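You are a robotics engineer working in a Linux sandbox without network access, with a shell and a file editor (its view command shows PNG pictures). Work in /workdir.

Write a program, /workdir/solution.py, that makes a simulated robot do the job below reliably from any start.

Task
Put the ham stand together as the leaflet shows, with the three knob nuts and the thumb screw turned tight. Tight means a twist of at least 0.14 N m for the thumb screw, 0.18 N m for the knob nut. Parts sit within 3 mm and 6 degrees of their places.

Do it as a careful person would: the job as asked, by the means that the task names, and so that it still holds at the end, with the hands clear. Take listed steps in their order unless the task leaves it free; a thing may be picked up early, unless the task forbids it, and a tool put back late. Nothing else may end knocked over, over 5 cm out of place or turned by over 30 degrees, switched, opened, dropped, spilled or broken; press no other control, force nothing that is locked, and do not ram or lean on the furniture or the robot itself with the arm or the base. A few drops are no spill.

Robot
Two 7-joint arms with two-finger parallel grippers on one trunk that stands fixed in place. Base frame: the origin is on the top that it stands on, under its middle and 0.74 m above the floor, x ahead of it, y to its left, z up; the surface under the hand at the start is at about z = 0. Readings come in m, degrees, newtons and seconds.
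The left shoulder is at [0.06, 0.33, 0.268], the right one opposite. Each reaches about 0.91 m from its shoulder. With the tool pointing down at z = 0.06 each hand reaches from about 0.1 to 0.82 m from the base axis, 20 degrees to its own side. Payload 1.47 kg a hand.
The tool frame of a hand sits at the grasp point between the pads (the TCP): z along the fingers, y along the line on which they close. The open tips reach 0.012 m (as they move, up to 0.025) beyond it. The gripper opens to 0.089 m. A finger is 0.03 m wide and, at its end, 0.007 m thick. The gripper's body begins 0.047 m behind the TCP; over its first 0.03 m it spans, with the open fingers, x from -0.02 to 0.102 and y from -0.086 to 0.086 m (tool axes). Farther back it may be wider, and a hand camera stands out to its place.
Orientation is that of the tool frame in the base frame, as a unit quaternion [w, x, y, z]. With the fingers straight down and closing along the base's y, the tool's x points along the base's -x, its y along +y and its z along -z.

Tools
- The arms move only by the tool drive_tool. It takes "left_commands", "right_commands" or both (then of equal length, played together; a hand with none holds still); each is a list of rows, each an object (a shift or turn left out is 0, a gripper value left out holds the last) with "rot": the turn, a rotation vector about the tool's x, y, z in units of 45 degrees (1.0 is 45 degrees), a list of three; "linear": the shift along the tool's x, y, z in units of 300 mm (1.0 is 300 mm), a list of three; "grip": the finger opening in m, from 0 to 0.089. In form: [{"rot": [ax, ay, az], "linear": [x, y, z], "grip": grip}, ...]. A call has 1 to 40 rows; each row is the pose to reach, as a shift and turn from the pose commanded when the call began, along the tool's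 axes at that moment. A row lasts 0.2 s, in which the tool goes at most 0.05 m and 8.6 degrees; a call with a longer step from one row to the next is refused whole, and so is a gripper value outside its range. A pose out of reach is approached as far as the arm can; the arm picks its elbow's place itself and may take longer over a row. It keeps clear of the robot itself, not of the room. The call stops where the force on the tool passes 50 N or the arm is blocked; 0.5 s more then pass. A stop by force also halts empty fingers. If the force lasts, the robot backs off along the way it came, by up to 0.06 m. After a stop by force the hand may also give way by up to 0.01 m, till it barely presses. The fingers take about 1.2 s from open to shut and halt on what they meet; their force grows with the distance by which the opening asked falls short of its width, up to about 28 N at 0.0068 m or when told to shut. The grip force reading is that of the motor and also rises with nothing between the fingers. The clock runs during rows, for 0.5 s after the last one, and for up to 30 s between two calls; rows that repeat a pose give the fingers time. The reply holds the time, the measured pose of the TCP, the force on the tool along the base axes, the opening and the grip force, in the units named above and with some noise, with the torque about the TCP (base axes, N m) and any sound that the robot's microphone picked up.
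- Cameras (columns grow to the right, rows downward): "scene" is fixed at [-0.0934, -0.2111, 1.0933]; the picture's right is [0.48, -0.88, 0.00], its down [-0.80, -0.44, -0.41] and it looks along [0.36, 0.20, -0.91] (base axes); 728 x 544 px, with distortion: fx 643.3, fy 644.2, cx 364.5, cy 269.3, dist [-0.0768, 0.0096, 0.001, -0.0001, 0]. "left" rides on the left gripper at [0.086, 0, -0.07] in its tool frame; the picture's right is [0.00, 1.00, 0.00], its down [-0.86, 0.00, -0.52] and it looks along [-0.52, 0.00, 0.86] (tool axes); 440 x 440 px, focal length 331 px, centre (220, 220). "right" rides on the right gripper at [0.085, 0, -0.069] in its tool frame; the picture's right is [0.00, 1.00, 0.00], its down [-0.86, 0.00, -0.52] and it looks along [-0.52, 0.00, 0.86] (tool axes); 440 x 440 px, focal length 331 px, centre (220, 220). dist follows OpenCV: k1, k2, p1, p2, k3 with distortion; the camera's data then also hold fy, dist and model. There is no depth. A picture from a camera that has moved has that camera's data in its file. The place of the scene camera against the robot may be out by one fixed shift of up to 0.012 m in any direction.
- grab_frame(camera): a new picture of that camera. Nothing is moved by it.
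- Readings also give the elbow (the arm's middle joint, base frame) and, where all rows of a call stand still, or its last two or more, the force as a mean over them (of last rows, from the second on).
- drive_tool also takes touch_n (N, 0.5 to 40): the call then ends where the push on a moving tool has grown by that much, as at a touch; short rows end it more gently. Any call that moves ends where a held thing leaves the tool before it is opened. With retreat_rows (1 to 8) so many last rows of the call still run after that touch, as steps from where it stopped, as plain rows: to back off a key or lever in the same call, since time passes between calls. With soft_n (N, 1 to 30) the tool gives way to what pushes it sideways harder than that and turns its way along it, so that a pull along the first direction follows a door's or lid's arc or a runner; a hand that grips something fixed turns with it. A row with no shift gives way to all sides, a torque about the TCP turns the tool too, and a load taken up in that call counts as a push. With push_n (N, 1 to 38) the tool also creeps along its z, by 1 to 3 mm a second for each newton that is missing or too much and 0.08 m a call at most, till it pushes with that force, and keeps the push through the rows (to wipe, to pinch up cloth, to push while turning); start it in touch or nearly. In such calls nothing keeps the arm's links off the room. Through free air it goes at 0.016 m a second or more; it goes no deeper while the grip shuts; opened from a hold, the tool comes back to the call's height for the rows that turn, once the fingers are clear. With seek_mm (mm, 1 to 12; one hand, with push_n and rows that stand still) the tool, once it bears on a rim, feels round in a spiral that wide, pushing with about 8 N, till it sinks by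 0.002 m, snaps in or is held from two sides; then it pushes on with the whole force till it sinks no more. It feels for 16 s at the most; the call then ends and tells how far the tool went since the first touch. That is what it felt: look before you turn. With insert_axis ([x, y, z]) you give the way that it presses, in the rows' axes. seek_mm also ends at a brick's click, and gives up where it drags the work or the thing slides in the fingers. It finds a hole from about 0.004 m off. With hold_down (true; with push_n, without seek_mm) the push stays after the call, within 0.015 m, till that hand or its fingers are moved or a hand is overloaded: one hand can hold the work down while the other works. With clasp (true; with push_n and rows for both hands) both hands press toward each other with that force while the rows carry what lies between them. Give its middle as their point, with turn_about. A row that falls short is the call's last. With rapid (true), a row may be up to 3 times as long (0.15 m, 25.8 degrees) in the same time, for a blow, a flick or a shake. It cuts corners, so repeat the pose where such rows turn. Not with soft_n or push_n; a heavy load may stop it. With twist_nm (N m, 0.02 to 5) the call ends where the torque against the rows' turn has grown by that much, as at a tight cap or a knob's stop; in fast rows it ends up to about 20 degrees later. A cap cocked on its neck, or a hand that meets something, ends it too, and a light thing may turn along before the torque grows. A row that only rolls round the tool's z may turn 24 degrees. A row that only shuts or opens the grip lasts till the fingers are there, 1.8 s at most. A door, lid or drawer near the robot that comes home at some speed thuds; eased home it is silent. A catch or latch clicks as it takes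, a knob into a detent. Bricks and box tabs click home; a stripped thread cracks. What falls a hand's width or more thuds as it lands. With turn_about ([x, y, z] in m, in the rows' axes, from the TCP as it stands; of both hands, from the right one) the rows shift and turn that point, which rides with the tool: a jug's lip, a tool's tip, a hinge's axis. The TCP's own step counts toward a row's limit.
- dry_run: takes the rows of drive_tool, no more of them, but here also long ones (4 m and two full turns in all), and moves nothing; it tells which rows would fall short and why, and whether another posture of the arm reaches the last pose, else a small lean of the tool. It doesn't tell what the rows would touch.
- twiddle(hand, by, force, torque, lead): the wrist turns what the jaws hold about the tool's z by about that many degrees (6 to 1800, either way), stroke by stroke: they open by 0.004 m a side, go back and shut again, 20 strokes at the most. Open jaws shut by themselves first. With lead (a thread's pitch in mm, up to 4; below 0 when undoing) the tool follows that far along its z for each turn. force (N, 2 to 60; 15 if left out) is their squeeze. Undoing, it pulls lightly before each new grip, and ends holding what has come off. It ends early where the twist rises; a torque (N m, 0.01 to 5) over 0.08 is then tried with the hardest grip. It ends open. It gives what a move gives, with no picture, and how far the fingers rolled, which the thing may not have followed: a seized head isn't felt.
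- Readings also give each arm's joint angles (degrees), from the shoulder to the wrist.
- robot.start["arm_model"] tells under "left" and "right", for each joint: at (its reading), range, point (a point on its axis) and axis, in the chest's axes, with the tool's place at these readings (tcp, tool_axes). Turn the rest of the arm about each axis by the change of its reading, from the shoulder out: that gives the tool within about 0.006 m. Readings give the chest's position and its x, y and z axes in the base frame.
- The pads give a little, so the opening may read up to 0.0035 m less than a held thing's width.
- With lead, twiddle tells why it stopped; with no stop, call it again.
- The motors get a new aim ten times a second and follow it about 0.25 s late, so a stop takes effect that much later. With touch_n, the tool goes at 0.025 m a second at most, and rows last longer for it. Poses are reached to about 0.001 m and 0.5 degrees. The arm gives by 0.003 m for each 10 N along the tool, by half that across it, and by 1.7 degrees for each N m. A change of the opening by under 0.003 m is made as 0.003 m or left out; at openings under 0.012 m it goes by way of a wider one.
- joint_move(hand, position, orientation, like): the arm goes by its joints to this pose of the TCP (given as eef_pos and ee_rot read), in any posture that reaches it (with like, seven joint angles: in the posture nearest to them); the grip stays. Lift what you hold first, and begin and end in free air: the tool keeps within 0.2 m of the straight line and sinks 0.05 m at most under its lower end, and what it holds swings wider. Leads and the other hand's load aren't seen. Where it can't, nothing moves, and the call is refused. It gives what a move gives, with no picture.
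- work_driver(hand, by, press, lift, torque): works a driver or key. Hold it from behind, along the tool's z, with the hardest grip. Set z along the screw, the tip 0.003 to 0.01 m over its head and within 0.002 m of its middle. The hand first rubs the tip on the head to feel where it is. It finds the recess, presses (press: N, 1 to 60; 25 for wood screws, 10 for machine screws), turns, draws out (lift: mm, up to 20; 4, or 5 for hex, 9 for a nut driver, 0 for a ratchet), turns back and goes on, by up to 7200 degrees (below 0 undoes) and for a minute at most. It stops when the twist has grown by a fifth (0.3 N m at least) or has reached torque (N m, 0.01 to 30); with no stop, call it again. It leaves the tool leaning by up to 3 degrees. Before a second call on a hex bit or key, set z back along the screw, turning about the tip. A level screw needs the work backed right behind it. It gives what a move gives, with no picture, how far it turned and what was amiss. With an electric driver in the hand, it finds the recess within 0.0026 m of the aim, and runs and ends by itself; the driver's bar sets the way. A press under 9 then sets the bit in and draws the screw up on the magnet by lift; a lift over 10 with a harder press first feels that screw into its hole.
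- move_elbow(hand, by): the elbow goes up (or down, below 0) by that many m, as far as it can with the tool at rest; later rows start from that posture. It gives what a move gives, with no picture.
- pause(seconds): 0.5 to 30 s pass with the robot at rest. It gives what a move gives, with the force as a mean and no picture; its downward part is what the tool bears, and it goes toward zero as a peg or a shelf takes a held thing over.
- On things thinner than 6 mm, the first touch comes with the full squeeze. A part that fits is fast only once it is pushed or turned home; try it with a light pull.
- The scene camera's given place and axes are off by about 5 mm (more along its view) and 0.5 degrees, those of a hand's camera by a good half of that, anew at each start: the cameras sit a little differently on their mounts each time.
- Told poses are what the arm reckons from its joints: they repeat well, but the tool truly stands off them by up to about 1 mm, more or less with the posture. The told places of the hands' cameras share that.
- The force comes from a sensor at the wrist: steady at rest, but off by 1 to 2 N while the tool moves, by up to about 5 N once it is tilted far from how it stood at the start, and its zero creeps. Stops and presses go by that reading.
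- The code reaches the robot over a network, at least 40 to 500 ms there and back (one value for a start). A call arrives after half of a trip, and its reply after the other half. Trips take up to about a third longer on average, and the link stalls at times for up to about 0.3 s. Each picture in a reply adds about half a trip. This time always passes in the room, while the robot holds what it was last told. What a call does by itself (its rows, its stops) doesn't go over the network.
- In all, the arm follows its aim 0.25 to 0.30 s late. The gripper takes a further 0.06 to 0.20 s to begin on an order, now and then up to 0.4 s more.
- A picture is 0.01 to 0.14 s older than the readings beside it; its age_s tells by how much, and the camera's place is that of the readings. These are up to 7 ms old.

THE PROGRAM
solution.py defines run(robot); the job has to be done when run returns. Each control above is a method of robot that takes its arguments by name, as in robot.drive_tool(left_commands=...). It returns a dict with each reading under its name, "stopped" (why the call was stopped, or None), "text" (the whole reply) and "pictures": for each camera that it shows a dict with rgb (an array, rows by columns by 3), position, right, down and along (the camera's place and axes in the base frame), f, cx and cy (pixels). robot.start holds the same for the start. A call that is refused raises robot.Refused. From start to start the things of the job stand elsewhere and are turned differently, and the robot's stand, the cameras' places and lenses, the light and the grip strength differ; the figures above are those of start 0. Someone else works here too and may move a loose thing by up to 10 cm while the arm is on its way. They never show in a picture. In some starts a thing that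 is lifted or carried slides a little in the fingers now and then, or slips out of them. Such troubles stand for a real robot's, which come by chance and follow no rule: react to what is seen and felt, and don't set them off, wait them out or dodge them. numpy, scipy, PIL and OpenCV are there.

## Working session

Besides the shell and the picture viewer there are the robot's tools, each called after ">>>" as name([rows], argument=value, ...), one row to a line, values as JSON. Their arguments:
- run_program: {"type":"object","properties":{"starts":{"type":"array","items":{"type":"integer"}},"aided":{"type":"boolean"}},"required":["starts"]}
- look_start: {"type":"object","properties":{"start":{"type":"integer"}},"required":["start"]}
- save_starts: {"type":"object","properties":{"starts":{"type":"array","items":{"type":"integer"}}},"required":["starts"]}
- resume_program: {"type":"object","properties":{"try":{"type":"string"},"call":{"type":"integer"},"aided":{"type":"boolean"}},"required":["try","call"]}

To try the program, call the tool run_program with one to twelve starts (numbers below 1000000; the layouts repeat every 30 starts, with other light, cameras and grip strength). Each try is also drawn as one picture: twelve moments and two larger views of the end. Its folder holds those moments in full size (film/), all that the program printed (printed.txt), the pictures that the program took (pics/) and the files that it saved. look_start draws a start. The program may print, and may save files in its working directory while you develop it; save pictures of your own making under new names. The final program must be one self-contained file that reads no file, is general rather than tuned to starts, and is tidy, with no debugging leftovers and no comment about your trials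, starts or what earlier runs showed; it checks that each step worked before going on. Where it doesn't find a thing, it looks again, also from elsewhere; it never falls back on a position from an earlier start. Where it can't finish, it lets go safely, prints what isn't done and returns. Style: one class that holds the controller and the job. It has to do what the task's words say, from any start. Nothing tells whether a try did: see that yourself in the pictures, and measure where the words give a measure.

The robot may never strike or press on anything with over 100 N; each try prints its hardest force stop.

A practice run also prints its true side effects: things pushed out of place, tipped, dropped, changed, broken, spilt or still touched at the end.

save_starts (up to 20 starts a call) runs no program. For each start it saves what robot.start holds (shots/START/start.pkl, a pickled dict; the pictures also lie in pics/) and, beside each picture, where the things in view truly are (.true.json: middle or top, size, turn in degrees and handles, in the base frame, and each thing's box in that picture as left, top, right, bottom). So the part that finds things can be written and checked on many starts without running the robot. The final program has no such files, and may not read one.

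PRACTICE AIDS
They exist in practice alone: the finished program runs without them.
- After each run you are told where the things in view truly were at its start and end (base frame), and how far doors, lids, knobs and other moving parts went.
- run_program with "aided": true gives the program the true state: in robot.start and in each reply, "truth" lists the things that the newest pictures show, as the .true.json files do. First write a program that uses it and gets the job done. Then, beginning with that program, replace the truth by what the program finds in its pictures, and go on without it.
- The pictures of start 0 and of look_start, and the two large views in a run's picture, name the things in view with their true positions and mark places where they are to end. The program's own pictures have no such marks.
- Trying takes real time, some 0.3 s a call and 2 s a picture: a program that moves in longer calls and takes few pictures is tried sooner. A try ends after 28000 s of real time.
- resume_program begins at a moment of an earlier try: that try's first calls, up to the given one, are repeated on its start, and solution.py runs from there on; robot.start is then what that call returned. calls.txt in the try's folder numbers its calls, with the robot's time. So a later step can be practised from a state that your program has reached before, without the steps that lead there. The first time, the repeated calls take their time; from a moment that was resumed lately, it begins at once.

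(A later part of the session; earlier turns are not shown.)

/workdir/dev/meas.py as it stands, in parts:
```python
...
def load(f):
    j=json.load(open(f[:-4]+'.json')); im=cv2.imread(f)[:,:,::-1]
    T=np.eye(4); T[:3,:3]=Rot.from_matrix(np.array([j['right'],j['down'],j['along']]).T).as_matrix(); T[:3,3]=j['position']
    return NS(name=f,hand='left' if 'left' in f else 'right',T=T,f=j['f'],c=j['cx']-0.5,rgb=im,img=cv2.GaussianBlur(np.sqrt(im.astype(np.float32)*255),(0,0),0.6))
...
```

>>> run_program(starts=[60,61,63,64,68,84], aided=true)

```text
start 60: the program ran to its end; ended at 3326 s after 2052 calls; force stops 0; side effects: none; picture: runs/014_start60/film.png
truly, at the start (base frame, m): ham stand board middle [0.295, 0.05, 0.029], turned -90.0 degrees; column middle [0.211, 0.318, 0.043], turned -100.0 degrees; square arm middle [0.255, 0.425, 0.067], turned -90.0 degrees; cradle block middle [0.197, -0.224, 0.01], turned 17.0 degrees; swivel cradle middle [0.403, -0.447, 0.031], turned -106.0 degrees; drip dish middle [0.452, -0.202, 0.012], turned 7.0 degrees; knob nut middle [0.061, 0.087, 0.01], turned 35.0 degrees; knob nut middle [0.127, 0.075, 0.01], turned -21.0 degrees; knob nut middle [0.477, 0.035, 0.01], turned -87.0 degrees; thumb screw middle [0.446, -0.309, 0.019], turned -32.0 degrees; leaflet middle [0.632, -0.03, 0.133], turned -89.0 degrees
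truly, at the end (base frame, m): ham stand board middle [0.292, 0.028, 0.029], turned -96.0 degrees; column middle [0.211, 0.318, 0.043], turned -100.0 degrees; square arm middle [0.255, 0.425, 0.067], turned -90.0 degrees; hoop middle [0.34, 0.425, 0.063], turned -90.0 degrees; cradle block middle [0.283, -0.062, 0.036], turned -96.0 degrees; swivel cradle middle [0.279, -0.106, 0.059], turned -95.0 degrees; drip dish middle [0.295, 0.072, 0.032], turned 84.0 degrees; knob nut middle [0.288, -0.012, 0.055], turned -27.0 degrees; knob nut middle [0.365, 0.157, 0.04], turned -50.0 degrees; knob nut middle [0.245, 0.168, 0.04], turned -66.0 degrees; thumb screw middle [0.446, -0.309, 0.019], turned -32.0 degrees
column: there is no free way for the right hand
column: the right hand fell short of a pose: out of reach
column: the right hand fell short of a pose: out of reach
column: the right hand fell short of a pose: out of reach
column: the right hand fell short of a pose: out of reach
column: the right hand fell short of a pose: out of reach
FAILED column
first knob nut: the first knob nut does not get tight
first knob nut: the first knob nut does not get tight
first knob nut: the first knob nut does not get tight
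first knob nut: the first knob nut does not get tight
first knob nut: the first knob nut does not get tight
first knob nut: the first knob nut does not get tight
FAILED first knob nut
second knob nut: the second knob nut does not get tight
second knob nut: the second knob nut does not get tight
second knob nut: the second knob nut does not get tight
second knob nut: the second knob nut does not get tight
second knob nut: the second knob nut does not get tight
second knob nut: the second knob nut does not get tight
FAILED second knob nut
cradle block: the left hand fell short of a pose: out of reach
third knob nut: the third knob nut does not get tight
third knob nut: the third knob nut does not get tight
third knob nut: the third knob nut does not get tight
third knob nut: the third knob nut does not get tight
third knob nut: the third knob nut does not get tight
third knob nut: the third knob nut does not get tight
FAILED third knob nut
drip dish: the drip dish does not sit right
drip dish: the drip dish does not sit right
drip dish: the right hand fell short of a pose: out of reach
The ham stand is put together.

start 61: the program ran to its end; ended at 3069 s after 1525 calls; force stops 0; side effects: none; picture: runs/014_start61/film.png
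truly, at the start (base frame, m): ham stand board middle [0.244, -0.271, 0.029], turned -88.0 degrees; column middle [0.414, -0.018, 0.043], turned -2.0 degrees; square arm middle [0.205, 0.075, 0.067], turned -90.0 degrees; hoop middle [0.29, 0.075, 0.063], turned -90.0 degrees; cradle block middle [0.11, -0.58, 0.01], turned 23.0 degrees; swivel cradle middle [0.064, -0.767, 0.031], turned 163.0 degrees; drip dish middle [0.474, -0.638, 0.012], turned 98.0 degrees; knob nut middle [0.0, -0.092, 0.01], turned -44.0 degrees; knob nut middle [0.376, -0.168, 0.01], turned -147.0 degrees; knob nut middle [0.431, -0.379, 0.01], turned 152.0 degrees; thumb screw middle [0.355, -0.781, 0.019], turned -99.0 degrees; leaflet middle [0.605, -0.249, 0.133], turned -90.0 degrees
truly, at the end (base frame, m): ham stand board middle [0.241, -0.267, 0.029], turned -90.0 degrees; column middle [0.242, -0.132, 0.068], turned -90.0 degrees; square arm middle [0.242, -0.132, 0.093], turned -95.0 degrees; hoop middle [0.242, -0.132, 0.187], turned -101.0 degrees; cradle block middle [0.24, -0.357, 0.036], turned -90.0 degrees; swivel cradle middle [0.064, -0.767, 0.031], turned 163.0 degrees; drip dish middle [0.241, -0.223, 0.032], turned 90.0 degrees; knob nut middle [0.241, -0.307, 0.063], turned 75.0 degrees; knob nut middle [0.181, -0.132, 0.04], turned 161.0 degrees; knob nut middle [0.301, -0.132, 0.04], turned 105.0 degrees; thumb screw middle [0.242, -0.132, 0.247], turned -27.0 degrees
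first knob nut: the first knob nut does not get tight
first knob nut: the first knob nut does not get tight
first knob nut: the first knob nut does not get tight
first knob nut: the first knob nut does not get tight
first knob nut: the first knob nut does not get tight
first knob nut: the first knob nut does not get tight
FAILED first knob nut
second knob nut: the nut is not where it was
second knob nut: the second knob nut does not get tight
second knob nut: the second knob nut does not get tight
second knob nut: the second knob nut does not get tight
second knob nut: the second knob nut does not get tight
second knob nut: the second knob nut does not get tight
FAILED second knob nut
third knob nut: the left hand fell short of a pose: out of reach
third knob nut: the robot refused a move: it found no way there; nothing moved
third knob nut: the robot refused a move: it found no way there; nothing moved
third knob nut: the robot refused a move: it found no way there; nothing moved
third knob nut: the robot refused a move: it found no way there; nothing moved
third knob nut: the robot refused a move: it found no way there; nothing moved
FAILED third knob nut
swivel cradle: the left hand fell short of a pose: out of reach
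swivel cradle: the left hand fell short of a pose: out of reach
swivel cradle: the left hand fell short of a pose: out of reach
swivel cradle: the left hand fell short of a pose: out of reach
swivel cradle: the left hand fell short of a pose: out of reach
swivel cradle: the left hand fell short of a pose: out of reach
FAILED swivel cradle
thumb screw: the thumb screw does not get tight
thumb screw: the thumb screw does not get tight
thumb screw: the thumb screw does not get tight
thumb screw: the thumb screw does not get tight
thumb screw: the thumb screw does not get tight
thumb screw: the thumb screw does not get tight
FAILED thumb screw
The ham stand is put together.

start 63: the program ran to its end; ended at 5165 s after 2494 calls; force stops 0; side effects: none; picture: runs/014_start63/film.png
truly, at the start (base frame, m): ham stand board middle [0.306, 0.073, 0.029], turned -91.0 degrees; column middle [0.291, 0.539, 0.043], turned -100.0 degrees; square arm middle [0.255, 0.425, 0.067], turned -90.0 degrees; hoop middle [0.34, 0.425, 0.063], turned -90.0 degrees; cradle block middle [0.216, -0.206, 0.01], turned -24.0 degrees; swivel cradle middle [0.258, -0.413, 0.031], turned -53.0 degrees; drip dish middle [0.583, -0.278, 0.012], turned 134.0 degrees; knob nut middle [0.31, 0.332, 0.01], turned -121.0 degrees; knob nut middle [0.16, -0.098, 0.01], turned -35.0 degrees; knob nut middle [0.45, -0.072, 0.01], turned -79.0 degrees; thumb screw middle [0.38, -0.396, 0.019], turned -41.0 degrees; leaflet middle [0.606, 0.031, 0.133], turned -93.0 degrees
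truly, at the end (base frame, m): ham stand board middle [0.281, 0.072, 0.029], turned -105.0 degrees; column middle [0.316, 0.201, 0.068], turned -105.0 degrees; square arm middle [0.316, 0.201, 0.093], turned 161.0 degrees; hoop middle [0.316, 0.201, 0.187], turned -116.0 degrees; cradle block middle [0.259, -0.015, 0.036], turned -105.0 degrees; swivel cradle middle [0.247, -0.058, 0.059], turned -105.0 degrees; drip dish middle [0.293, 0.115, 0.032], turned 75.0 degrees; knob nut middle [0.271, 0.033, 0.055], turned -168.0 degrees; knob nut middle [0.373, 0.187, 0.04], turned -24.0 degrees; knob nut middle [0.257, 0.218, 0.04], turned -146.0 degrees; thumb screw middle [0.316, 0.201, 0.247], turned 34.0 degrees
first knob nut: the first knob nut does not get tight
first knob nut: the first knob nut does not get tight
first knob nut: the first knob nut does not get tight
first knob nut: the first knob nut does not get tight
first knob nut: the first knob nut does not get tight
first knob nut: the first knob nut does not get tight
FAILED first knob nut
second knob nut: the second knob nut does not get tight
second knob nut: the second knob nut does not get tight
second knob nut: the second knob nut does not get tight
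second knob nut: the second knob nut does not get tight
second knob nut: the second knob nut does not get tight
second knob nut: the second knob nut does not get tight
FAILED second knob nut
third knob nut: the third knob nut does not get tight
third knob nut: the third knob nut does not get tight
third knob nut: the third knob nut does not get tight
third knob nut: the third knob nut does not get tight
third knob nut: the third knob nut does not get tight
third knob nut: the third knob nut does not get tight
FAILED third knob nut
square arm: the square arm did not go in
thumb screw: the thumb screw does not get tight
thumb screw: the thumb screw does not get tight
thumb screw: the thumb screw does not get tight
thumb screw: the thumb screw does not get tight
thumb screw: the thumb screw does not get tight
thumb screw: the thumb screw does not get tight
FAILED thumb screw
The ham stand is put together.

start 64: the program ran to its end; ended at 2435 s after 1142 calls; force stops 0; side effects: none; picture: runs/014_start64/film.png
truly, at the start (base frame, m): ham stand board middle [0.295, 0.1, 0.029], turned -90.0 degrees; column middle [0.442, 0.358, 0.043], turned 105.0 degrees; square arm middle [0.255, 0.475, 0.067], turned -90.0 degrees; hoop middle [0.34, 0.475, 0.063], turned -90.0 degrees; cradle block middle [0.314, -0.167, 0.01], turned 35.0 degrees; swivel cradle middle [0.21, -0.375, 0.022], turned 106.0 degrees; drip dish middle [0.454, -0.194, 0.012], turned 7.0 degrees; knob nut middle [0.148, 0.087, 0.01], turned 70.0 degrees; knob nut middle [0.438, 0.171, 0.01], turned 88.0 degrees; knob nut middle [0.413, 0.077, 0.01], turned -92.0 degrees; thumb screw middle [0.424, -0.349, 0.019], turned 58.0 degrees; leaflet middle [0.657, 0.09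, 0.133], turned -93.0 degrees
truly, at the end (base frame, m): ham stand board middle [0.293, 0.098, 0.029], turned -91.0 degrees; column middle [0.296, 0.233, 0.068], turned 89.0 degrees; square arm middle [0.296, 0.233, 0.093], turned 175.0 degrees; hoop middle [0.296, 0.233, 0.187], turned -102.0 degrees; cradle block middle [0.291, 0.007, 0.036], turned -91.0 degrees; swivel cradle middle [0.29, -0.037, 0.059], turned -91.0 degrees; drip dish middle [0.293, 0.143, 0.032], turned 89.0 degrees; knob nut middle [0.292, 0.058, 0.055], turned 25.0 degrees; knob nut middle [0.355, 0.232, 0.04], turned 66.0 degrees; knob nut middle [0.235, 0.234, 0.04], turned -101.0 degrees; thumb screw middle [0.296, 0.233, 0.247], turned 123.0 degrees
first knob nut: the first knob nut does not get tight
first knob nut: the first knob nut does not get tight
third knob nut: the third knob nut does not get tight
thumb screw: the thumb screw does not get tight
thumb screw: the thumb screw does not get tight
thumb screw: the thumb screw does not get tight
thumb screw: the thumb screw does not get tight
thumb screw: the thumb screw does not get tight
thumb screw: the thumb screw does not get tight
FAILED thumb screw
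The ham stand is put together.

start 68: the program ran to its end; ended at 3138 s after 1464 calls; force stops 0; side effects: none; picture: runs/014_start68/film.png
truly, at the start (base frame, m): ham stand board middle [0.295, 0.05, 0.029], turned -90.0 degrees; column middle [0.376, 0.3, 0.043], turned -99.0 degrees; square arm middle [0.255, 0.425, 0.067], turned -90.0 degrees; hoop middle [0.34, 0.425, 0.063], turned -90.0 degrees; cradle block middle [0.126, -0.216, 0.01], turned -2.0 degrees; swivel cradle middle [0.403, -0.411, 0.031], turned 158.0 degrees; drip dish middle [0.454, -0.252, 0.012], turned 99.0 degrees; knob nut middle [0.475, 0.065, 0.01], turned -5.0 degrees; knob nut middle [0.255, 0.327, 0.01], turned -59.0 degrees; knob nut middle [0.424, -0.083, 0.01], turned -35.0 degrees; thumb screw middle [0.227, -0.384, 0.012], turned 59.0 degrees; leaflet middle [0.634, 0.157, 0.133], turned -93.0 degrees
truly, at the end (base frame, m): ham stand board middle [0.291, 0.043, 0.029], turned -89.0 degrees; column middle [0.29, 0.178, 0.068], turned -88.0 degrees; hoop middle [0.29, 0.178, 0.187], turned -100.0 degrees; cradle block middle [0.126, -0.216, 0.01], turned -2.0 degrees; swivel cradle middle [0.403, -0.411, 0.031], turned 158.0 degrees; drip dish middle [0.289, 0.087, 0.032], turned 91.0 degrees; knob nut middle [0.229, 0.178, 0.04], turned -41.0 degrees; knob nut middle [0.255, 0.327, 0.01], turned -59.0 degrees; knob nut middle [0.349, 0.179, 0.04], turned -38.0 degrees
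first knob nut: the first knob nut does not get tight
first knob nut: the first knob nut does not get tight
first knob nut: the first knob nut does not get tight
second knob nut: the second knob nut does not get tight
second knob nut: the second knob nut does not get tight
second knob nut: the second knob nut does not get tight
second knob nut: the second knob nut does not get tight
second knob nut: the second knob nut does not get tight
second knob nut: the second knob nut does not get tight
FAILED second knob nut
cradle block: the left hand fell short of a pose: stopped in row 37 (left hand): the arm was blocked (arm near the other arm); the commanded pose is now the measured one
cradle block: the left hand fell short of a pose: out of reach
cradle block: the left hand fell short of a pose: out of reach
cradle block: the left hand fell short of a pose: out of reach
cradle block: the left hand fell short of a pose: out of reach
cradle block: the left hand fell short of a pose: out of reach
FAILED cradle block
third knob nut: the right hand fell short of a pose: out of reach
third knob nut: the right hand fell short of a pose: out of reach
third knob nut: the right hand fell short of a pose: out of reach
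third knob nut: the right hand fell short of a pose: out of reach
third knob nut: the right hand fell short of a pose: out of reach
third knob nut: the right hand fell short of a pose: out of reach
FAILED third knob nut
thumb screw: the thumb screw does not get tight
thumb screw: the thumb screw does not get tight
thumb screw: the thumb screw does not get tight
thumb screw: the thumb screw does not get tight
thumb screw: the thumb screw does not get tight
thumb screw: the thumb screw does not get tight
FAILED thumb screw
drip dish: the right hand fell short of a pose: out of reach
The ham stand is put together.

start 84: the program ran to its end; ended at 4647 s after 2247 calls; force stops 0; side effects: none; picture: runs/014_start84/film.png
truly, at the start (base frame, m): ham stand board middle [0.295, 0.05, 0.029], turned -90.0 degrees; column middle [0.257, 0.331, 0.043], turned -119.0 degrees; square arm middle [0.255, 0.425, 0.067], turned -90.0 degrees; hoop middle [0.34, 0.425, 0.063], turned -90.0 degrees; cradle block middle [0.236, -0.23, 0.01], turned 172.0 degrees; swivel cradle middle [0.35, -0.401, 0.021], turned -149.0 degrees; drip dish middle [0.498, -0.274, 0.012], turned 115.0 degrees; knob nut middle [0.289, 0.494, 0.01], turned -45.0 degrees; knob nut middle [0.447, 0.207, 0.01], turned -52.0 degrees; knob nut middle [0.147, 0.005, 0.01], turned 147.0 degrees; thumb screw middle [0.435, -0.158, 0.019], turned -104.0 degrees; leaflet middle [0.639, 0.029, 0.133], turned -93.0 degrees
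truly, at the end (base frame, m): ham stand board middle [0.292, 0.043, 0.029], turned -93.0 degrees; column middle [0.299, 0.177, 0.068], turned -92.0 degrees; square arm middle [0.299, 0.177, 0.093], turned 174.0 degrees; hoop middle [0.299, 0.177, 0.187], turned -101.0 degrees; cradle block middle [0.288, -0.048, 0.036], turned -93.0 degrees; swivel cradle middle [0.287, -0.093, 0.059], turned -93.0 degrees; drip dish middle [0.294, 0.087, 0.032], turned 88.0 degrees; knob nut middle [0.29, 0.003, 0.055], turned -172.0 degrees; knob nut middle [0.238, 0.18, 0.04], turned -58.0 degrees; knob nut middle [0.358, 0.175, 0.04], turned 101.0 degrees; thumb screw middle [0.299, 0.177, 0.247], turned -72.0 degrees
column: the right hand fell short of a pose: out of reach
first knob nut: the first knob nut does not get tight
first knob nut: the first knob nut does not get tight
first knob nut: the first knob nut does not get tight
first knob nut: the first knob nut does not get tight
first knob nut: the first knob nut does not get tight
first knob nut: the first knob nut does not get tight
FAILED first knob nut
second knob nut: the second knob nut does not get tight
second knob nut: the second knob nut does not get tight
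second knob nut: the second knob nut does not get tight
second knob nut: the second knob nut does not get tight
second knob nut: the second knob nut does not get tight
second knob nut: the second knob nut does not get tight
FAILED second knob nut
third knob nut: the third knob nut does not get tight
third knob nut: the third knob nut does not get tight
third knob nut: the third knob nut does not get tight
third knob nut: the third knob nut does not get tight
third knob nut: the third knob nut does not get tight
third knob nut: the third knob nut does not get tight
FAILED third knob nut
swivel cradle: the swivel cradle does not sit right
thumb screw: the thumb screw does not get tight
thumb screw: the thumb screw does not get tight
thumb screw: the thumb screw does not get tight
thumb screw: the thumb screw does not get tight
thumb screw: the thumb screw does not get tight
thumb screw: the thumb screw does not get tight
FAILED thumb screw
The ham stand is put together.
```

```bash
cd /workdir; ls runs | tail -7; tail -qn1 runs/014_*/dbg.txt; grep -n "== STEP" runs/014_start64/dbg.txt; awk '/== STEP first knob/{n++} n>=1' runs/014_start64/dbg.txt | head -120 | cut -c1-230
```

```text
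013_start6
014_start60
014_start61
014_start63
014_start64
014_start68
014_start84
END 3325.7 wall 15599
END 3069.0 wall 16069
END 5164.6 wall 26353
END 2434.9 wall 13048
END 3138.1 wall 15950
END 4647.1 wall 25169
4:== STEP column after call 3
74:== STEP first knob nut after call 44
242:== STEP first knob nut after call 189
251:== STEP first knob nut after call 195
270:== STEP second knob nut after call 209
377:== STEP cradle block after call 295
414:== STEP third knob nut after call 318
565:== STEP third knob nut after call 447
595:== STEP swivel cradle after call 472
616:== STEP swivel cradle after call 488
653:== STEP square arm after call 509
692:== STEP hoop after call 532
729:== STEP thumb screw after call 553
940:== STEP thumb screw after call 734
1000:== STEP thumb screw after call 787
1070:== STEP thumb screw after call 849
1167:== STEP thumb screw after call 937
1257:== STEP thumb screw after call 1018
1370:== STEP drip dish after call 1120
== STEP first knob nut after call 44
-- grasp nut right lean 0 > 0 w 0.031
45 91s drive travel<park l 24  [155.0, 871.9, 347.8] y79.8 F [0.3, -0.4, -0.4] T [0.04, 0.04, -0.01] w 0.0416 0.0 j [19, -40, 77]  
46 93s joint travel<park l 0  [155.4, 871.9, 349.3] y80.2 F [-0.1, 0.0, -0.2] T [0.0, -0.01, -0.01] w 0.0416 0.0 j [15, -3, 78]  
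47 100s drive travel<grasp r 31  [414.0, 77.4, 116.6] y-1.6 F [0.1, 0.6, 0.6] T [-0.08, 0.0, 0.01] w 0.0471 0.2 j [27, 42, 109]  
48 102s joint travel<grasp r 0  [414.3, 76.8, 117.0] y-1.7 F [-0.2, 0.3, 0.4] T [-0.03, -0.03, 0.01] w 0.0477 0.0 j [20, 0, 110]  
49 pic right
   fit 7 nut  0.76/0.78 L355 [-0.1, -0.3, 0.0] 0.1d err [0.8, -0.4, -0.5] yaw0 tilt 0/0
50 103s drive move<grasp r 3  [413.6, 76.6, 71.4] y-1.7 F [0.0, 0.3, 0.7] T [-0.04, -0.01, 0.0] w 0.0477 0.0 j [25, 0, 112]  
51 pic right
   fit 8 nut  0.68/0.75 L462 [0.4, -0.0, 1.2] 1.2d err [1.2, -0.4, 0.7] yaw0 tilt 1/0
52 104s drive move<grasp r 2  [414.5, 77.6, 73.5] y-1.5 F [-0.1, 0.2, 0.6] T [-0.02, -0.02, 0.01] w 0.0477 0.1 j [26, 0, 110]  
53 107s drive feel<grasp r 9 {'touch_n': 6} [414.6, 76.8, 37.1] y-1.5 F [0.0, 0.5, 0.6] T [-0.07, -0.01, 0.01] w 0.0471 0.0 j [29, 1, 111]  
54 108s drive fingers<grasp r 1  [414.9, 77.0, 37.4] y-1.6 F [-0.04, 0.38, 0.84] T [-0.07, -0.01, 0.01] w 0.0312 27.6 j [29, 1, 111]  
55 110s drive move<pick r 5  [414.7, 76.5, 87.4] y-1.6 F [0.0, 0.3, 0.2] T [-0.04, 0.0, 0.0] w 0.0312 27.6 j [24, 1, 110]  
56 113s drive travel<set_in r 12  [235.1, 235.6, 128.2] y15.1 F [0.0, 0.4, 0.3] T [-0.06, -0.01, 0.01] w 0.0312 27.5 j [29, 11, 94]  
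57 pic right
   fit 9 nut held 0.82/0.83 L542 [-0.2, -0.0, -1.0] 0.7d err [0.7, 0.5, 0.4] yaw-0 tilt 1/1
   fit 10 board  0.98/0.98 L751 [0.4, 0.0, -0.1] 0.0d err [0.5, 0.2, -0.3] yaw0 tilt 0/0
58 114s drive move<set_in r 3  [236.6, 235.7, 89.0] y15.1 F [0.1, 0.4, 0.5] T [-0.05, 0.01, 0.01] w 0.0312 27.5 j [33, 11, 95]  
59 pic right
   fit 11 nut held 0.85/0.85 L428 [-0.2, -0.0, -0.3] 0.2d err [0.5, 0.3, -0.0] yaw-0 tilt 0/0
   fit 12 board  0.94/0.94 L1265 [-0.1, -0.1, -0.1] 0.0d err [0.4, 0.1, -0.3] yaw0 tilt 0/0
60 116s drive move<set_in r 2  [236.6, 235.8, 82.5] y15.1 F [-0.1, 0.4, 0.3] T [-0.05, -0.01, 0.0] w 0.0312 27.9 j [34, 11, 95]  
   above [-0.3, 0.2, 14.4]
61 118s drive feel<set_in r 8 {'touch_n': 4} [236.2, 235.3, 76.1] y14.9 F [0.3, 0.4, 0.9] T [-0.1, -0.02, -0.01] w 0.0312 27.2 j [34, 11, 96] stopped in row 8 (right hand): the force on the tool changed by as much as was asked; th
   above [0.2, -0.2, 8.0]
62 120s drive set_in r 6 {'push_n': 3} [236.3, 234.7, 76.1] y-15.1 F [-0.4, -0.4, 3.0] T [-0.06, -0.04, 0.04] w 0.0312 27.6 j [34, 5, 96]  
   above [0.3, -0.3, 8.0]
63 121s drive fingers<release r 1  [236.4, 234.7, 75.0] y-15.1 F [-0.09, 0.27, 1.08] T [-0.06, 0.01, 0.01] w 0.0431 0.0 j [34, 5, 96]  
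64 122s drive move<release r 5  [237.5, 234.7, 154.8] y-15.1 F [0.0, 0.5, 0.5] T [-0.06, 0.0, 0.0] w 0.0431 0.2 j [28, 6, 92]  
65 pic right
   fit 13 nut  0.80/0.80 L356 [-0.1, -0.0, 0.4] 0.3d err [0.3, 0.0, 0.5] yaw-0 tilt 0/0
   misfit first knob nut [0.0, -0.0, 8.4] 0.1
66 125s drive travel<screw_down r 8  [235.6, 235.3, 112.4] y37.8 F [0.0, 0.5, 0.5] T [-0.07, 0.0, 0.0] w 0.0431 0.1 j [31, 14, 95]  
67 pic right
   fit 14 board  0.97/0.97 L537 [-0.3, -0.3, -0.0] 0.1d err [0.1, -0.2, -0.4] yaw0 tilt 0/0
68 126s drive move<screw_down r 2  [235.1, 234.5, 92.6] y37.2 F [0.1, 0.5, 0.5] T [-0.07, 0.01, 0.0] w 0.0431 0.0 j [32, 14, 97]  
69 128s drive feel<screw_down r 6 {'touch_n': 6} [234.9, 234.9, 70.6] y37.2 F [0.0, 0.3, 0.7] T [-0.04, 0.0, 0.0] w 0.0431 0.1 j [34, 14, 97]  
70 141s drive strokes<screw_down r 40 {'twist_nm': 0.1} [235.2, 234.7, 68.6] y38.0 F [-0.1, 0.3, 0.7] T [-0.05, -0.02, 0.0] w 0.0391 0.1 j [34, 13, 97]  
71 154s drive strokes<screw_down r 40 {'twist_nm': 0.1} [234.1, 234.2, 67.7] y37.6 F [-0.1, 0.4, 0.6] T [-0.06, -0.02, 0.0] w 0.0391 0.1 j [35, 15, 97]  
72 167s drive strokes<screw_down r 40 {'twist_nm': 0.1} [235.4, 235.3, 66.2] y37.5 F [0.0, 0.6, 1.0] T [-0.08, -0.01, 0.0] w 0.0391 0.2 j [35, 15, 97]  
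73 179s drive strokes<screw_down r 40 {'twist_nm': 0.1} [235.0, 234.7, 66.1] y37.4 F [-0.3, 0.5, 0.7] T [-0.09, -0.05, 0.0] w 0.0388 0.0 j [35, 15, 98]  
74 186s drive strokes<screw_down r 40 {'twist_nm': 0.1} [233.6, 234.6, 64.5] y-18.9 F [-0.3, 0.4, 1.1] T [-0.05, -0.05, -0.02] w 0.0395 0.0 j [34, 3, 98] stopped in row 20 (right hand): the torque grew by the amount asked 
75 186s drive fingers<tighten r 1  [233.8, 234.3, 64.3] y-18.9 F [-0.18, 0.38, 0.74] T [-0.06, -0.02, 0.0] w 0.0395 0.0 j [34, 3, 98]  
76 189s drive move<tighten r 9  [235.1, 234.8, 64.8] y37.4 F [-0.1, 0.5, 0.8] T [-0.07, -0.01, -0.01] w 0.0395 0.0 j [35, 14, 97]  
77 190s pause tighten<screw_down r 0  [235.1, 234.8, 64.8] y37.4 F [-0.17, 0.5, 0.83] T [-0.08, -0.03, -0.01] w 0.0395 0.1 j [35, 14, 97]  
78 191s drive fingers<tighten r 1  [235.1, 234.8, 64.9] y37.4 F [-0.17, 0.48, 0.91] T [-0.07, -0.04, -0.01] w 0.0312 27.5 j [35, 14, 97]  
79 199s drive tighten<screw_down r 38 {'twist_nm': 0.3} [235.2, 234.9, 64.6] y-37.2 F [-0.1, 0.6, 1.0] T [-0.05, -0.04, 0.04] w 0.0312 28.2 j [34, 0, 97]  
80 200s pause tighten<screw_down r 0  [235.2, 234.9, 64.6] y-37.2 F [-0.31, 0.41, 1.01] T [-0.07, -0.06, 0.03] w 0.0312 28.5 j [34, 0, 97]  
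   tighten -0.040
81 202s drive fingers<screw_down r 1  [235.4, 234.9, 64.7] y-37.6 F [-0.4, 0.57, 0.97] T [-0.07, -0.03, 0.01] w 0.0391 0.0 j [34, 0, 98]  
82 204s drive move<screw_down r 11  [234.4, 234.8, 64.0] y37.6 F [-0.2, 0.5, 0.7] T [-0.07, -0.03, 0.0] w 0.0391 0.1 j [35, 14, 97]  
83 209s drive strokes<screw_down r 40 {'twist_nm': 0.1} [234.9, 234.8, 63.5] y17.5 F [0.0, 0.6, 0.7] T [-0.09, -0.01, 0.0] w 0.0312 28.3 j [35, 11, 98] stopped in row 14 (right hand): the torque grew by the amount asked 
84 211s drive fingers<tighten r 1  [234.9, 234.8, 63.5] y17.5 F [-0.09, 0.54, 0.74] T [-0.08, -0.02, 0.0] w 0.0391 0.1 j [35, 11, 98]  
85 212s drive move<tighten r 4  [234.8, 234.9, 63.9] y37.4 F [-1.1, 0.0, 1.3] T [-0.08, -0.1, -0.03] w 0.0391 0.1 j [35, 15, 97]  
86 213s pause tighten<screw_down r 0  [234.8, 235.0, 63.9] y37.3 F [-1.14, 0.07, 1.14] T [-0.07, -0.09, -0.03] w 0.0391 0.0 j [35, 15, 97]  
87 214s drive fingers<tighten r 1  [234.9, 234.7, 63.9] y37.3 F [-0.69, -0.26, 1.03] T [-0.1, -0.08, 0.02] w 0.0304 26.4 j [35, 15, 97]  
88 223s drive tighten<screw_down r 38 {'twist_nm': 0.3} [234.9, 234.9, 63.9] y-37.2 F [-0.4, -0.4, 3.5] T [-0.07, -0.03, 0.02] w 0.0304 26.3 j [34, 1, 97]  
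89 224s pause tighten<screw_down r 0  [234.9, 234.9, 63.9] y-37.2 F [-0.42, -0.43, 3.47] T [-0.09, -0.02, 0.02] w 0.0304 26.6 j [34, 1, 97]  
   tighten -0.050
90 225s drive fingers<screw_down r 1  [234.7, 234.8, 63.0] y-37.2 F [-0.25, 0.35, 1.51] T [-0.06, -0.03, -0.01] w 0.0395 0.1 j [34, 1, 97]  
91 228s drive move<screw_down r 11  [235.0, 234.9, 64.0] y37.6 F [-0.8, 0.7, 1.0] T [-0.08, -0.07, 0.0] w 0.0395 0.1 j [35, 15, 98]  
92 233s drive strokes<screw_down r 40 {'twist_nm': 0.1} [234.2, 234.9, 62.1] y-13.0 F [-0.7, 1.4, 1.1] T [-0.08, -0.06, -0.04] w 0.0304 26.6 j [34, 6, 98] stopped in row 15 (right hand): the torque grew by the amount asked 
93 234s drive fingers<tighten r 1  [234.3, 234.8, 62.0] y-13.0 F [-0.4, 0.69, 0.95] T [-0.06, -0.04, 0.0] w 0.0395 0.0 j [34, 6, 98]  
94 236s drive move<tighten r 8  [234.8, 235.1, 63.1] y37.4 F [-0.3, 0.6, 1.0] T [-0.08, -0.05, 0.0] w 0.0395 0.0 j [35, 15, 98]  
95 237s pause tighten<screw_down r 0  [234.9, 235.0, 63.1] y37.4 F [-0.43, 0.64, 0.84] T [-0.06, -0.06, 0.0] w 0.0395 0.0 j [35, 15, 98]  
96 238s drive fingers<tighten r 1  [235.0, 234.7, 63.2] y37.3 F [-0.46, -0.16, 1.19] T [-0.11, -0.15, -0.04] w 0.0312 27.5 j [35, 15, 98]  
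97 246s drive tighten<screw_down r 38 {'twist_nm': 0.3} [235.2, 234.9, 62.9] y-37.3 F [2.0, 2.2, 2.9] T [-0.13, -0.03, 0.02] w 0.0312 28.0 j [34, 1, 98]  
98 247s pause tighten<screw_down r 0  [235.2, 234.9, 62.9] y-37.3 F [1.98, 2.11, 2.94] T [-0.13, 0.0, 0.03] w 0.0312 28.0 j [34, 1, 97]  
   tighten -0.030
99 248s drive fingers<screw_down r 1  [234.2, 234.3, 61.5] y-37.3 F [0.42, 1.01, 1.55] T [-0.05, -0.06, 0.0] w 0.0391 0.0 j [34, 1, 98]  
100 251s drive move<screw_down r 11  [234.8, 235.3, 62.2] y37.6 F [-1.0, 0.7, 1.0] T [-0.08, -0.08, -0.01] w 0.0391 0.0 j [36, 16, 97]  
101 260s drive strokes<screw_down r 40 {'twist_nm': 0.1} [235.0, 234.8, 63.3] y36.1 F [-0.5, 1.7, 0.9] T [-0.04, -0.03, -0.02] w 0.0304 26.2 j [35, 16, 97] stopped in row 23 (right hand): the torque grew by the amount asked 
102 261s drive fingers<tighten r 1  [234.9, 234.8, 63.2] y36.1 F [-0.42, 0.38, 0.96] T [-0.05, -0.05, -0.01] w 0.0395 0.1 j [35, 16, 97]  
103 262s drive move<tighten r 2  [235.1, 234.7, 62.0] y37.4 F [-0.2, 0.4, 0.9] T [-0.06, -0.02, 0.0] w 0.0395 0.0 j [36, 16, 97]  
104 263s pause tighten<screw_down r 0  [235.1, 234.7, 62.0] y37.4 F [-0.26, 0.36, 0.78] T [-0.08, -0.04, -0.02] w 0.0395 0.1 j [36, 16, 97]  
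105 265s drive fingers<tighten r 1  [235.1, 234.6, 62.1] y37.4 F [-0.19, 0.26, 0.99] T [-0.06, -0.05, -0.02] w 0.0304 28.3 j [36, 16, 97]  
106 273s drive tighten<screw_down r 38 {'twist_nm': 0.3} [235.1, 235.2, 61.9] y-37.3 F [-0.2, 0.4, 1.0] T [-0.05, -0.01, 0.01] w 0.0304 27.8 j [35, 2, 97]  
107 274s pause tighten<screw_down r 0  [235.1, 235.2, 61.9] y-37.3 F [-0.13, 1.34, 1.03] T [-0.06, -0.05, 0.02] w 0.0304 27.7 j [35, 2, 97]  
   tighten -0.040
108 275s drive fingers<screw_down r 1  [234.8, 234.5, 62.4] y-37.3 F [-0.29, 0.6, 0.09] T [-0.06, -0.03, -0.01] w 0.0395 0.1 j [34, 2, 98]  
109 278s drive move<screw_down r 11  [235.0, 234.9, 62.2] y37.3 F [-0.3, 0.4, 0.8] T [-0.06, -0.04, -0.01] w 0.0395 0.2 j [35, 16, 98]  
110 290s drive strokes<screw_down r 40 {'twist_nm': 0.1} [235.1, 234.3, 62.4] y37.4 F [-0.4, 0.5, 1.0] T [-0.08, -0.06, -0.01] w 0.0388 0.1 j [35, 16, 98]  
111 297s drive strokes<screw_down r 40 {'twist_nm': 0.1} [235.0, 234.6, 62.6] y37.8 F [0.1, 0.4, 1.0] T [-0.22, -0.21, 0.09] w 0.0304 27.9 j [36, 17, 97] stopped in row 21 (right hand): the torque grew by the amount asked 
112 299s drive fingers<tighten r 1  [234.7, 234.9, 62.6] y37.8 F [-0.4, 0.15, 0.98] T [-0.01, -0.06, -0.05] w 0.0388 0.0 j [35, 17, 98]  
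113 300s drive move<tighten r 2  [235.0, 234.8, 62.4] y37.2 F [-0.3, 0.5, 0.9] T [-0.07, -0.04, -0.02] w 0.0388 0.0 j [36, 16, 97]  
114 301s pause tighten<screw_down r 0  [234.9, 234.8, 62.5] y37.3 F [-0.21, 0.47, 0.94] T [-0.07, -0.03, -0.02] w 0.0388 0.1 j [36, 16, 97]  
115 302s drive fingers<tighten r 1  [235.1, 234.6, 62.6] y37.2 F [-0.14, -0.02, 1.24] T [-0.2, -0.08, 0.16] w 0.0304 27.5 j [36, 16, 97]  
116 303s drive tighten<screw_down r 38 {'twist_nm': 0.3} [235.0, 234.6, 62.6] y34.4 F [-0.5, -0.9, 2.0] T [-0.05, -0.02, -0.38] w 0.0304 27.5 j [36, 16, 97] stopped in row 3 (right hand): the torque grew by the amount asked 
117 304s pause tighten<screw_down r 0  [235.0, 234.6, 62.5] y34.8 F [-0.25, 0.47, 1.4] T [-0.19, -0.03, 0.01] w 0.0304 27.9 j [36, 16, 97]  
118 305s drive tighten<screw_down r 37 {'twist_nm': np.float64(0.33)} [235.0, 234.6, 62.5] y33.8 F [-0.2, 1.0, 0.9] T [0.19, 0.03, -0.26] w 0.0304 28.1 j [36, 16, 97] stopped in row 3 (right hand): the torque grew by the amount as
119 306s pause tighten<screw_down r 0  [235.0, 234.6, 62.5] y34.2 F [-0.23, 0.47, 1.5] T [-0.29, -0.17, -0.15] w 0.0304 27.9 j [36, 16, 97]  
120 307s drive tighten<screw_down r 36 {'twist_nm': np.float64(0.17)} [235.0, 234.6, 62.5] y33.6 F [-0.2, 0.9, 0.8] T [0.19, 0.04, -0.23] w 0.0304 27.8 j [36, 16, 97] stopped in row 3 (right hand): the torque grew by the amount as
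121 308s pause tighten<screw_down r 0  [235.0, 234.6, 62.4] y34.0 F [-0.39, 0.27, 1.49] T [-0.38, -0.18, 0.02] w 0.0304 28.3 j [36, 16, 97]  
122 309s drive tighten<screw_down r 36 {'twist_nm': np.float64(0.34)} [235.1, 234.6, 62.4] y33.2 F [-0.3, 0.7, 1.0] T [0.03, -0.1, -0.2] w 0.0304 27.9 j [36, 16, 97] stopped in row 3 (right hand): the torque grew by the amount ask
123 310s pause tighten<screw_down r 0  [235.1, 234.6, 62.4] y33.6 F [-0.16, 0.65, 1.5] T [-0.37, -0.23, 0.01] w 0.0304 27.9 j [36, 16, 97]  
124 311s drive tighten<screw_down r 36 {'twist_nm': np.float64(0.33)} [235.2, 234.7, 62.3] y33.4 F [-0.2, -0.3, 2.0] T [-0.14, -0.03, -0.24] w 0.0304 27.9 j [36, 16, 97] stopped in row 3 (right hand): the torque grew by the amount
125 312s pause tighten<screw_down r 0  [235.2, 234.7, 62.3] y33.6 F [0.02, 0.56, 1.55] T [0.32, 0.08, -0.06] w 0.0304 28.1 j [36, 16, 97]  
126 313s drive tighten<screw_down r 36 {'twist_nm': np.float64(0.26)} [235.2, 234.7, 62.3] y33.0 F [-0.1, 1.4, 1.0] T [0.09, -0.07, -0.18] w 0.0304 27.4 j [35, 16, 97] stopped in row 2 (right hand): the torque grew by the amount a
127 314s pause tighten<screw_down r 0  [235.2, 234.7, 62.3] y33.4 F [0.0, 0.65, 1.41] T [-0.39, -0.18, 0.03] w 0.0304 28.1 j [35, 16, 97]  
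   tighten -0.050
128 315s drive fingers<screw_down r 1  [235.2, 234.7, 62.2] y33.4 F [-0.2, 0.37, 0.92] T [-0.04, -0.05, -0.03] w 0.0395 0.0 j [36, 16, 97]  
129 316s drive move<screw_down r 2  [235.5, 234.3, 62.2] y37.2 F [-0.4, -1.0, 1.0] T [0.01, -0.05, -0.08] w 0.0395 0.0 j [36, 16, 98]  
130 327s drive strokes<screw_down r 40 {'twist_nm': 0.1} [234.4, 233.9, 62.6] y38.4 F [-0.2, 1.5, 1.0] T [-0.06, -0.1, 0.04] w 0.0308 17.9 j [35, 17, 98] stopped in row 31 (right hand): the torque grew by the amount asked 
131 328s drive fingers<tighten r 1  [234.4, 233.8, 62.5] y38.4 F [-0.47, 0.48, 1.08] T [-0.07, -0.06, -0.04] w 0.0388 0.0 j [35, 17, 98]  
132 329s drive move<tighten r 2  [235.0, 234.2, 62.4] y37.2 F [-0.9, -0.3, 1.2] T [-0.03, -0.08, -0.06] w 0.0388 0.0 j [36, 17, 97]  
133 330s pause tighten<screw_down r 0  [235.0, 234.2, 62.4] y37.2 F [-1.05, -0.54, 1.2] T [-0.02, -0.1, -0.07] w 0.0388 0.0 j [36, 17, 97]  
134 331s drive fingers<tighten r 1  [234.6, 234.3, 62.7] y37.1 F [-1.73, -0.32, 1.59] T [-0.04, -0.21, -0.13] w 0.0308 26.8 j [36, 17, 97]  
135 332s drive tighten<screw_down r 38 {'twist_nm': 0.3} [234.6, 234.4, 62.7] y34.6 F [-1.2, 0.6, 1.0] T [-0.07, -0.17, -0.36] w 0.0304 27.3 j [36, 16, 97] stopped in row 3 (right hand): the torque grew by the amount asked 
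136 333s pause tighten<screw_down r 0  [234.6, 234.4, 62.7] y35.0 F [-0.76, 0.7, 1.33] T [-0.35, -0.19, -0.15] w 0.0304 26.6 j [36, 16, 97]  
137 334s drive tighten<screw_down r 37 {'twist_nm': np.float64(0.22)} [234.6, 234.3, 62.7] y34.1 F [-0.6, 0.5, 1.0] T [0.09, 0.0, -0.39] w 0.0304 26.8 j [36, 16, 97] stopped in row 3 (right hand): the torque grew by the amount ask
138 335s pause tighten<screw_down r 0  [234.6, 234.4, 62.7] y34.6 F [-0.58, 0.71, 1.45] T [0.27, 0.1, -0.17] w 0.0304 26.6 j [36, 16, 97]  
139 336s drive tighten<screw_down r 37 {'twist_nm': np.float64(0.2)} [234.6, 234.3, 62.7] y33.7 F [-0.8, -0.5, 1.6] T [0.02, -0.03, -0.34] w 0.0304 27.0 j [36, 16, 97] stopped in row 2 (right hand): the torque grew by the amount a
140 337s pause tighten<screw_down r 0  [234.6, 234.3, 62.7] y34.1 F [-0.51, 0.48, 1.49] T [0.27, 0.04, -0.04] w 0.0304 26.5 j [36, 16, 97]  
141 338s drive tighten<screw_down r 36 {'twist_nm': np.float64(0.33)} [234.6, 234.3, 62.7] y33.1 F [-0.4, 0.4, 1.3] T [-0.09, -0.05, -0.34] w 0.0304 25.8 j [36, 16, 97] stopped in row 3 (right hand): the torque grew by the amount 
142 339s pause tighten<screw_down r 0  [234.6, 234.4, 62.6] y33.6 F [-0.4, 0.53, 1.52] T [-0.35, -0.18, -0.17] w 0.0304 26.8 j [36, 16, 97]  
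143 340s drive tighten<screw_down r 36 {'twist_nm': np.float64(0.2)} [234.6, 234.4, 62.6] y33.0 F [-0.5, 0.9, 1.1] T [-0.19, -0.11, -0.28] w 0.0304 27.2 j [36, 16, 97] stopped in row 3 (right hand): the torque grew by the amount a
144 341s pause tighten<screw_down r 0  [234.6, 234.4, 62.6] y33.5 F [-0.33, 0.56, 1.49] T [0.29, 0.06, -0.16] w 0.0304 26.7 j [36, 16, 97]  
145 342s drive tighten<screw_down r 36 {'twist_nm': np.float64(0.21)} [234.6, 234.4, 62.6] y32.9 F [-0.7, -1.5, 2.5] T [0.04, -0.01, -0.31] w 0.0304 27.0 j [36, 16, 97] stopped in row 2 (right hand): the torque grew by the amount 
```

```bash
cd /workdir; export OMP_NUM_THREADS=1; cat runs/014_*/dbg.txt | grep -o "{'[a-z][^:]*': " | sort | uniq -c; grep -il twiddle runs/*/calls.txt runs/*/solution.py | head; python3 - <<'E'
import pickle
V,F=pickle.load(open('/workdir/runs/014_start64/fits.pkl','rb'))
for t in F[-1]['truth']: print(t)
E
```

```text
     16 {'left hand out of reach, approached as far as the arm can': 
     36 {'push_n': 
     15 {'right hand out of reach, approached as far as the arm can': 
    502 {'stops so far': 
      4 {'the left tool went since the first touch': 
     10 {'the right tool went since the first touch': 
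    296 {'touch_n': 
   3257 {'twist_nm': 
runs/005_start9/calls.txt
runs/006_start9/calls.txt
runs/007_start9/calls.txt
runs/005_start9/solution.py
runs/006_start9/solution.py
runs/007_start9/solution.py
{'name': 'ham stand board', 'centre': [0.293, 0.098, 0.029], 'size': [0.38, 0.17, 0.058], 'yaw': -91.0, 'tilt': 0, 'foot_top_z': [0.0, 0.058]}
{'name': 'column', 'centre': [0.296, 0.233, 0.068], 'size': [0.05, 0.156, 0.085], 'yaw': 89.0, 'tilt': 0, 'foot_top_z': [0.026, 0.111]}
{'name': 'square arm', 'centre': [0.296, 0.233, 0.093], 'size': [0.022, 0.022, 0.125], 'yaw': 175.0, 'tilt': 0, 'foot_top_z': [0.031, 0.156]}
{'name': 'hoop', 'centre': [0.296, 0.233, 0.187], 'size': [0.022, 0.078, 0.114], 'yaw': -102.0, 'tilt': 0, 'foot_top_z': [0.13, 0.244]}
{'name': 'cradle block', 'centre': [0.291, 0.007, 0.036], 'size': [0.15, 0.05, 0.02], 'yaw': -91.0, 'tilt': 0, 'foot_top_z': [0.026, 0.046]}
{'name': 'swivel cradle', 'centre': [0.29, -0.037, 0.059], 'size': [0.044, 0.1, 0.061], 'yaw': -91.0, 'tilt': 0, 'foot_top_z': [0.028, 0.089]}
{'name': 'drip dish', 'centre': [0.293, 0.143, 0.032], 'size': [0.056, 0.11, 0.024], 'yaw': 89.0, 'tilt': 0, 'foot_top_z': [0.02, 0.044]}
{'name': 'knob nut', 'centre': [0.292, 0.058, 0.055], 'size': [0.031, 0.031, 0.019], 'yaw': 25.0, 'tilt': 0, 'foot_top_z': [0.046, 0.065]}
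{'name': 'knob nut', 'centre': [0.355, 0.232, 0.04], 'size': [0.031, 0.031, 0.019], 'yaw': 66.0, 'tilt': 0, 'foot_top_z': [0.031, 0.05]}
{'name': 'knob nut', 'centre': [0.235, 0.234, 0.04], 'size': [0.031, 0.031, 0.019], 'yaw': -101.0, 'tilt': 0, 'foot_top_z': [0.031, 0.05]}
{'name': 'thumb screw', 'centre': [0.296, 0.233, 0.247], 'size': [0.033, 0.033, 0.038], 'yaw': 123.0, 'tilt': 0, 'foot_top_z': [0.228, 0.266]}
{'name': 'leaflet', 'centre': [0.657, 0.09, 0.133], 'size': [0.42, 0.193, 0.265], 'yaw': -93.0, 'tilt': 0, 'foot_top_z': [0.0, 0.265]}
```

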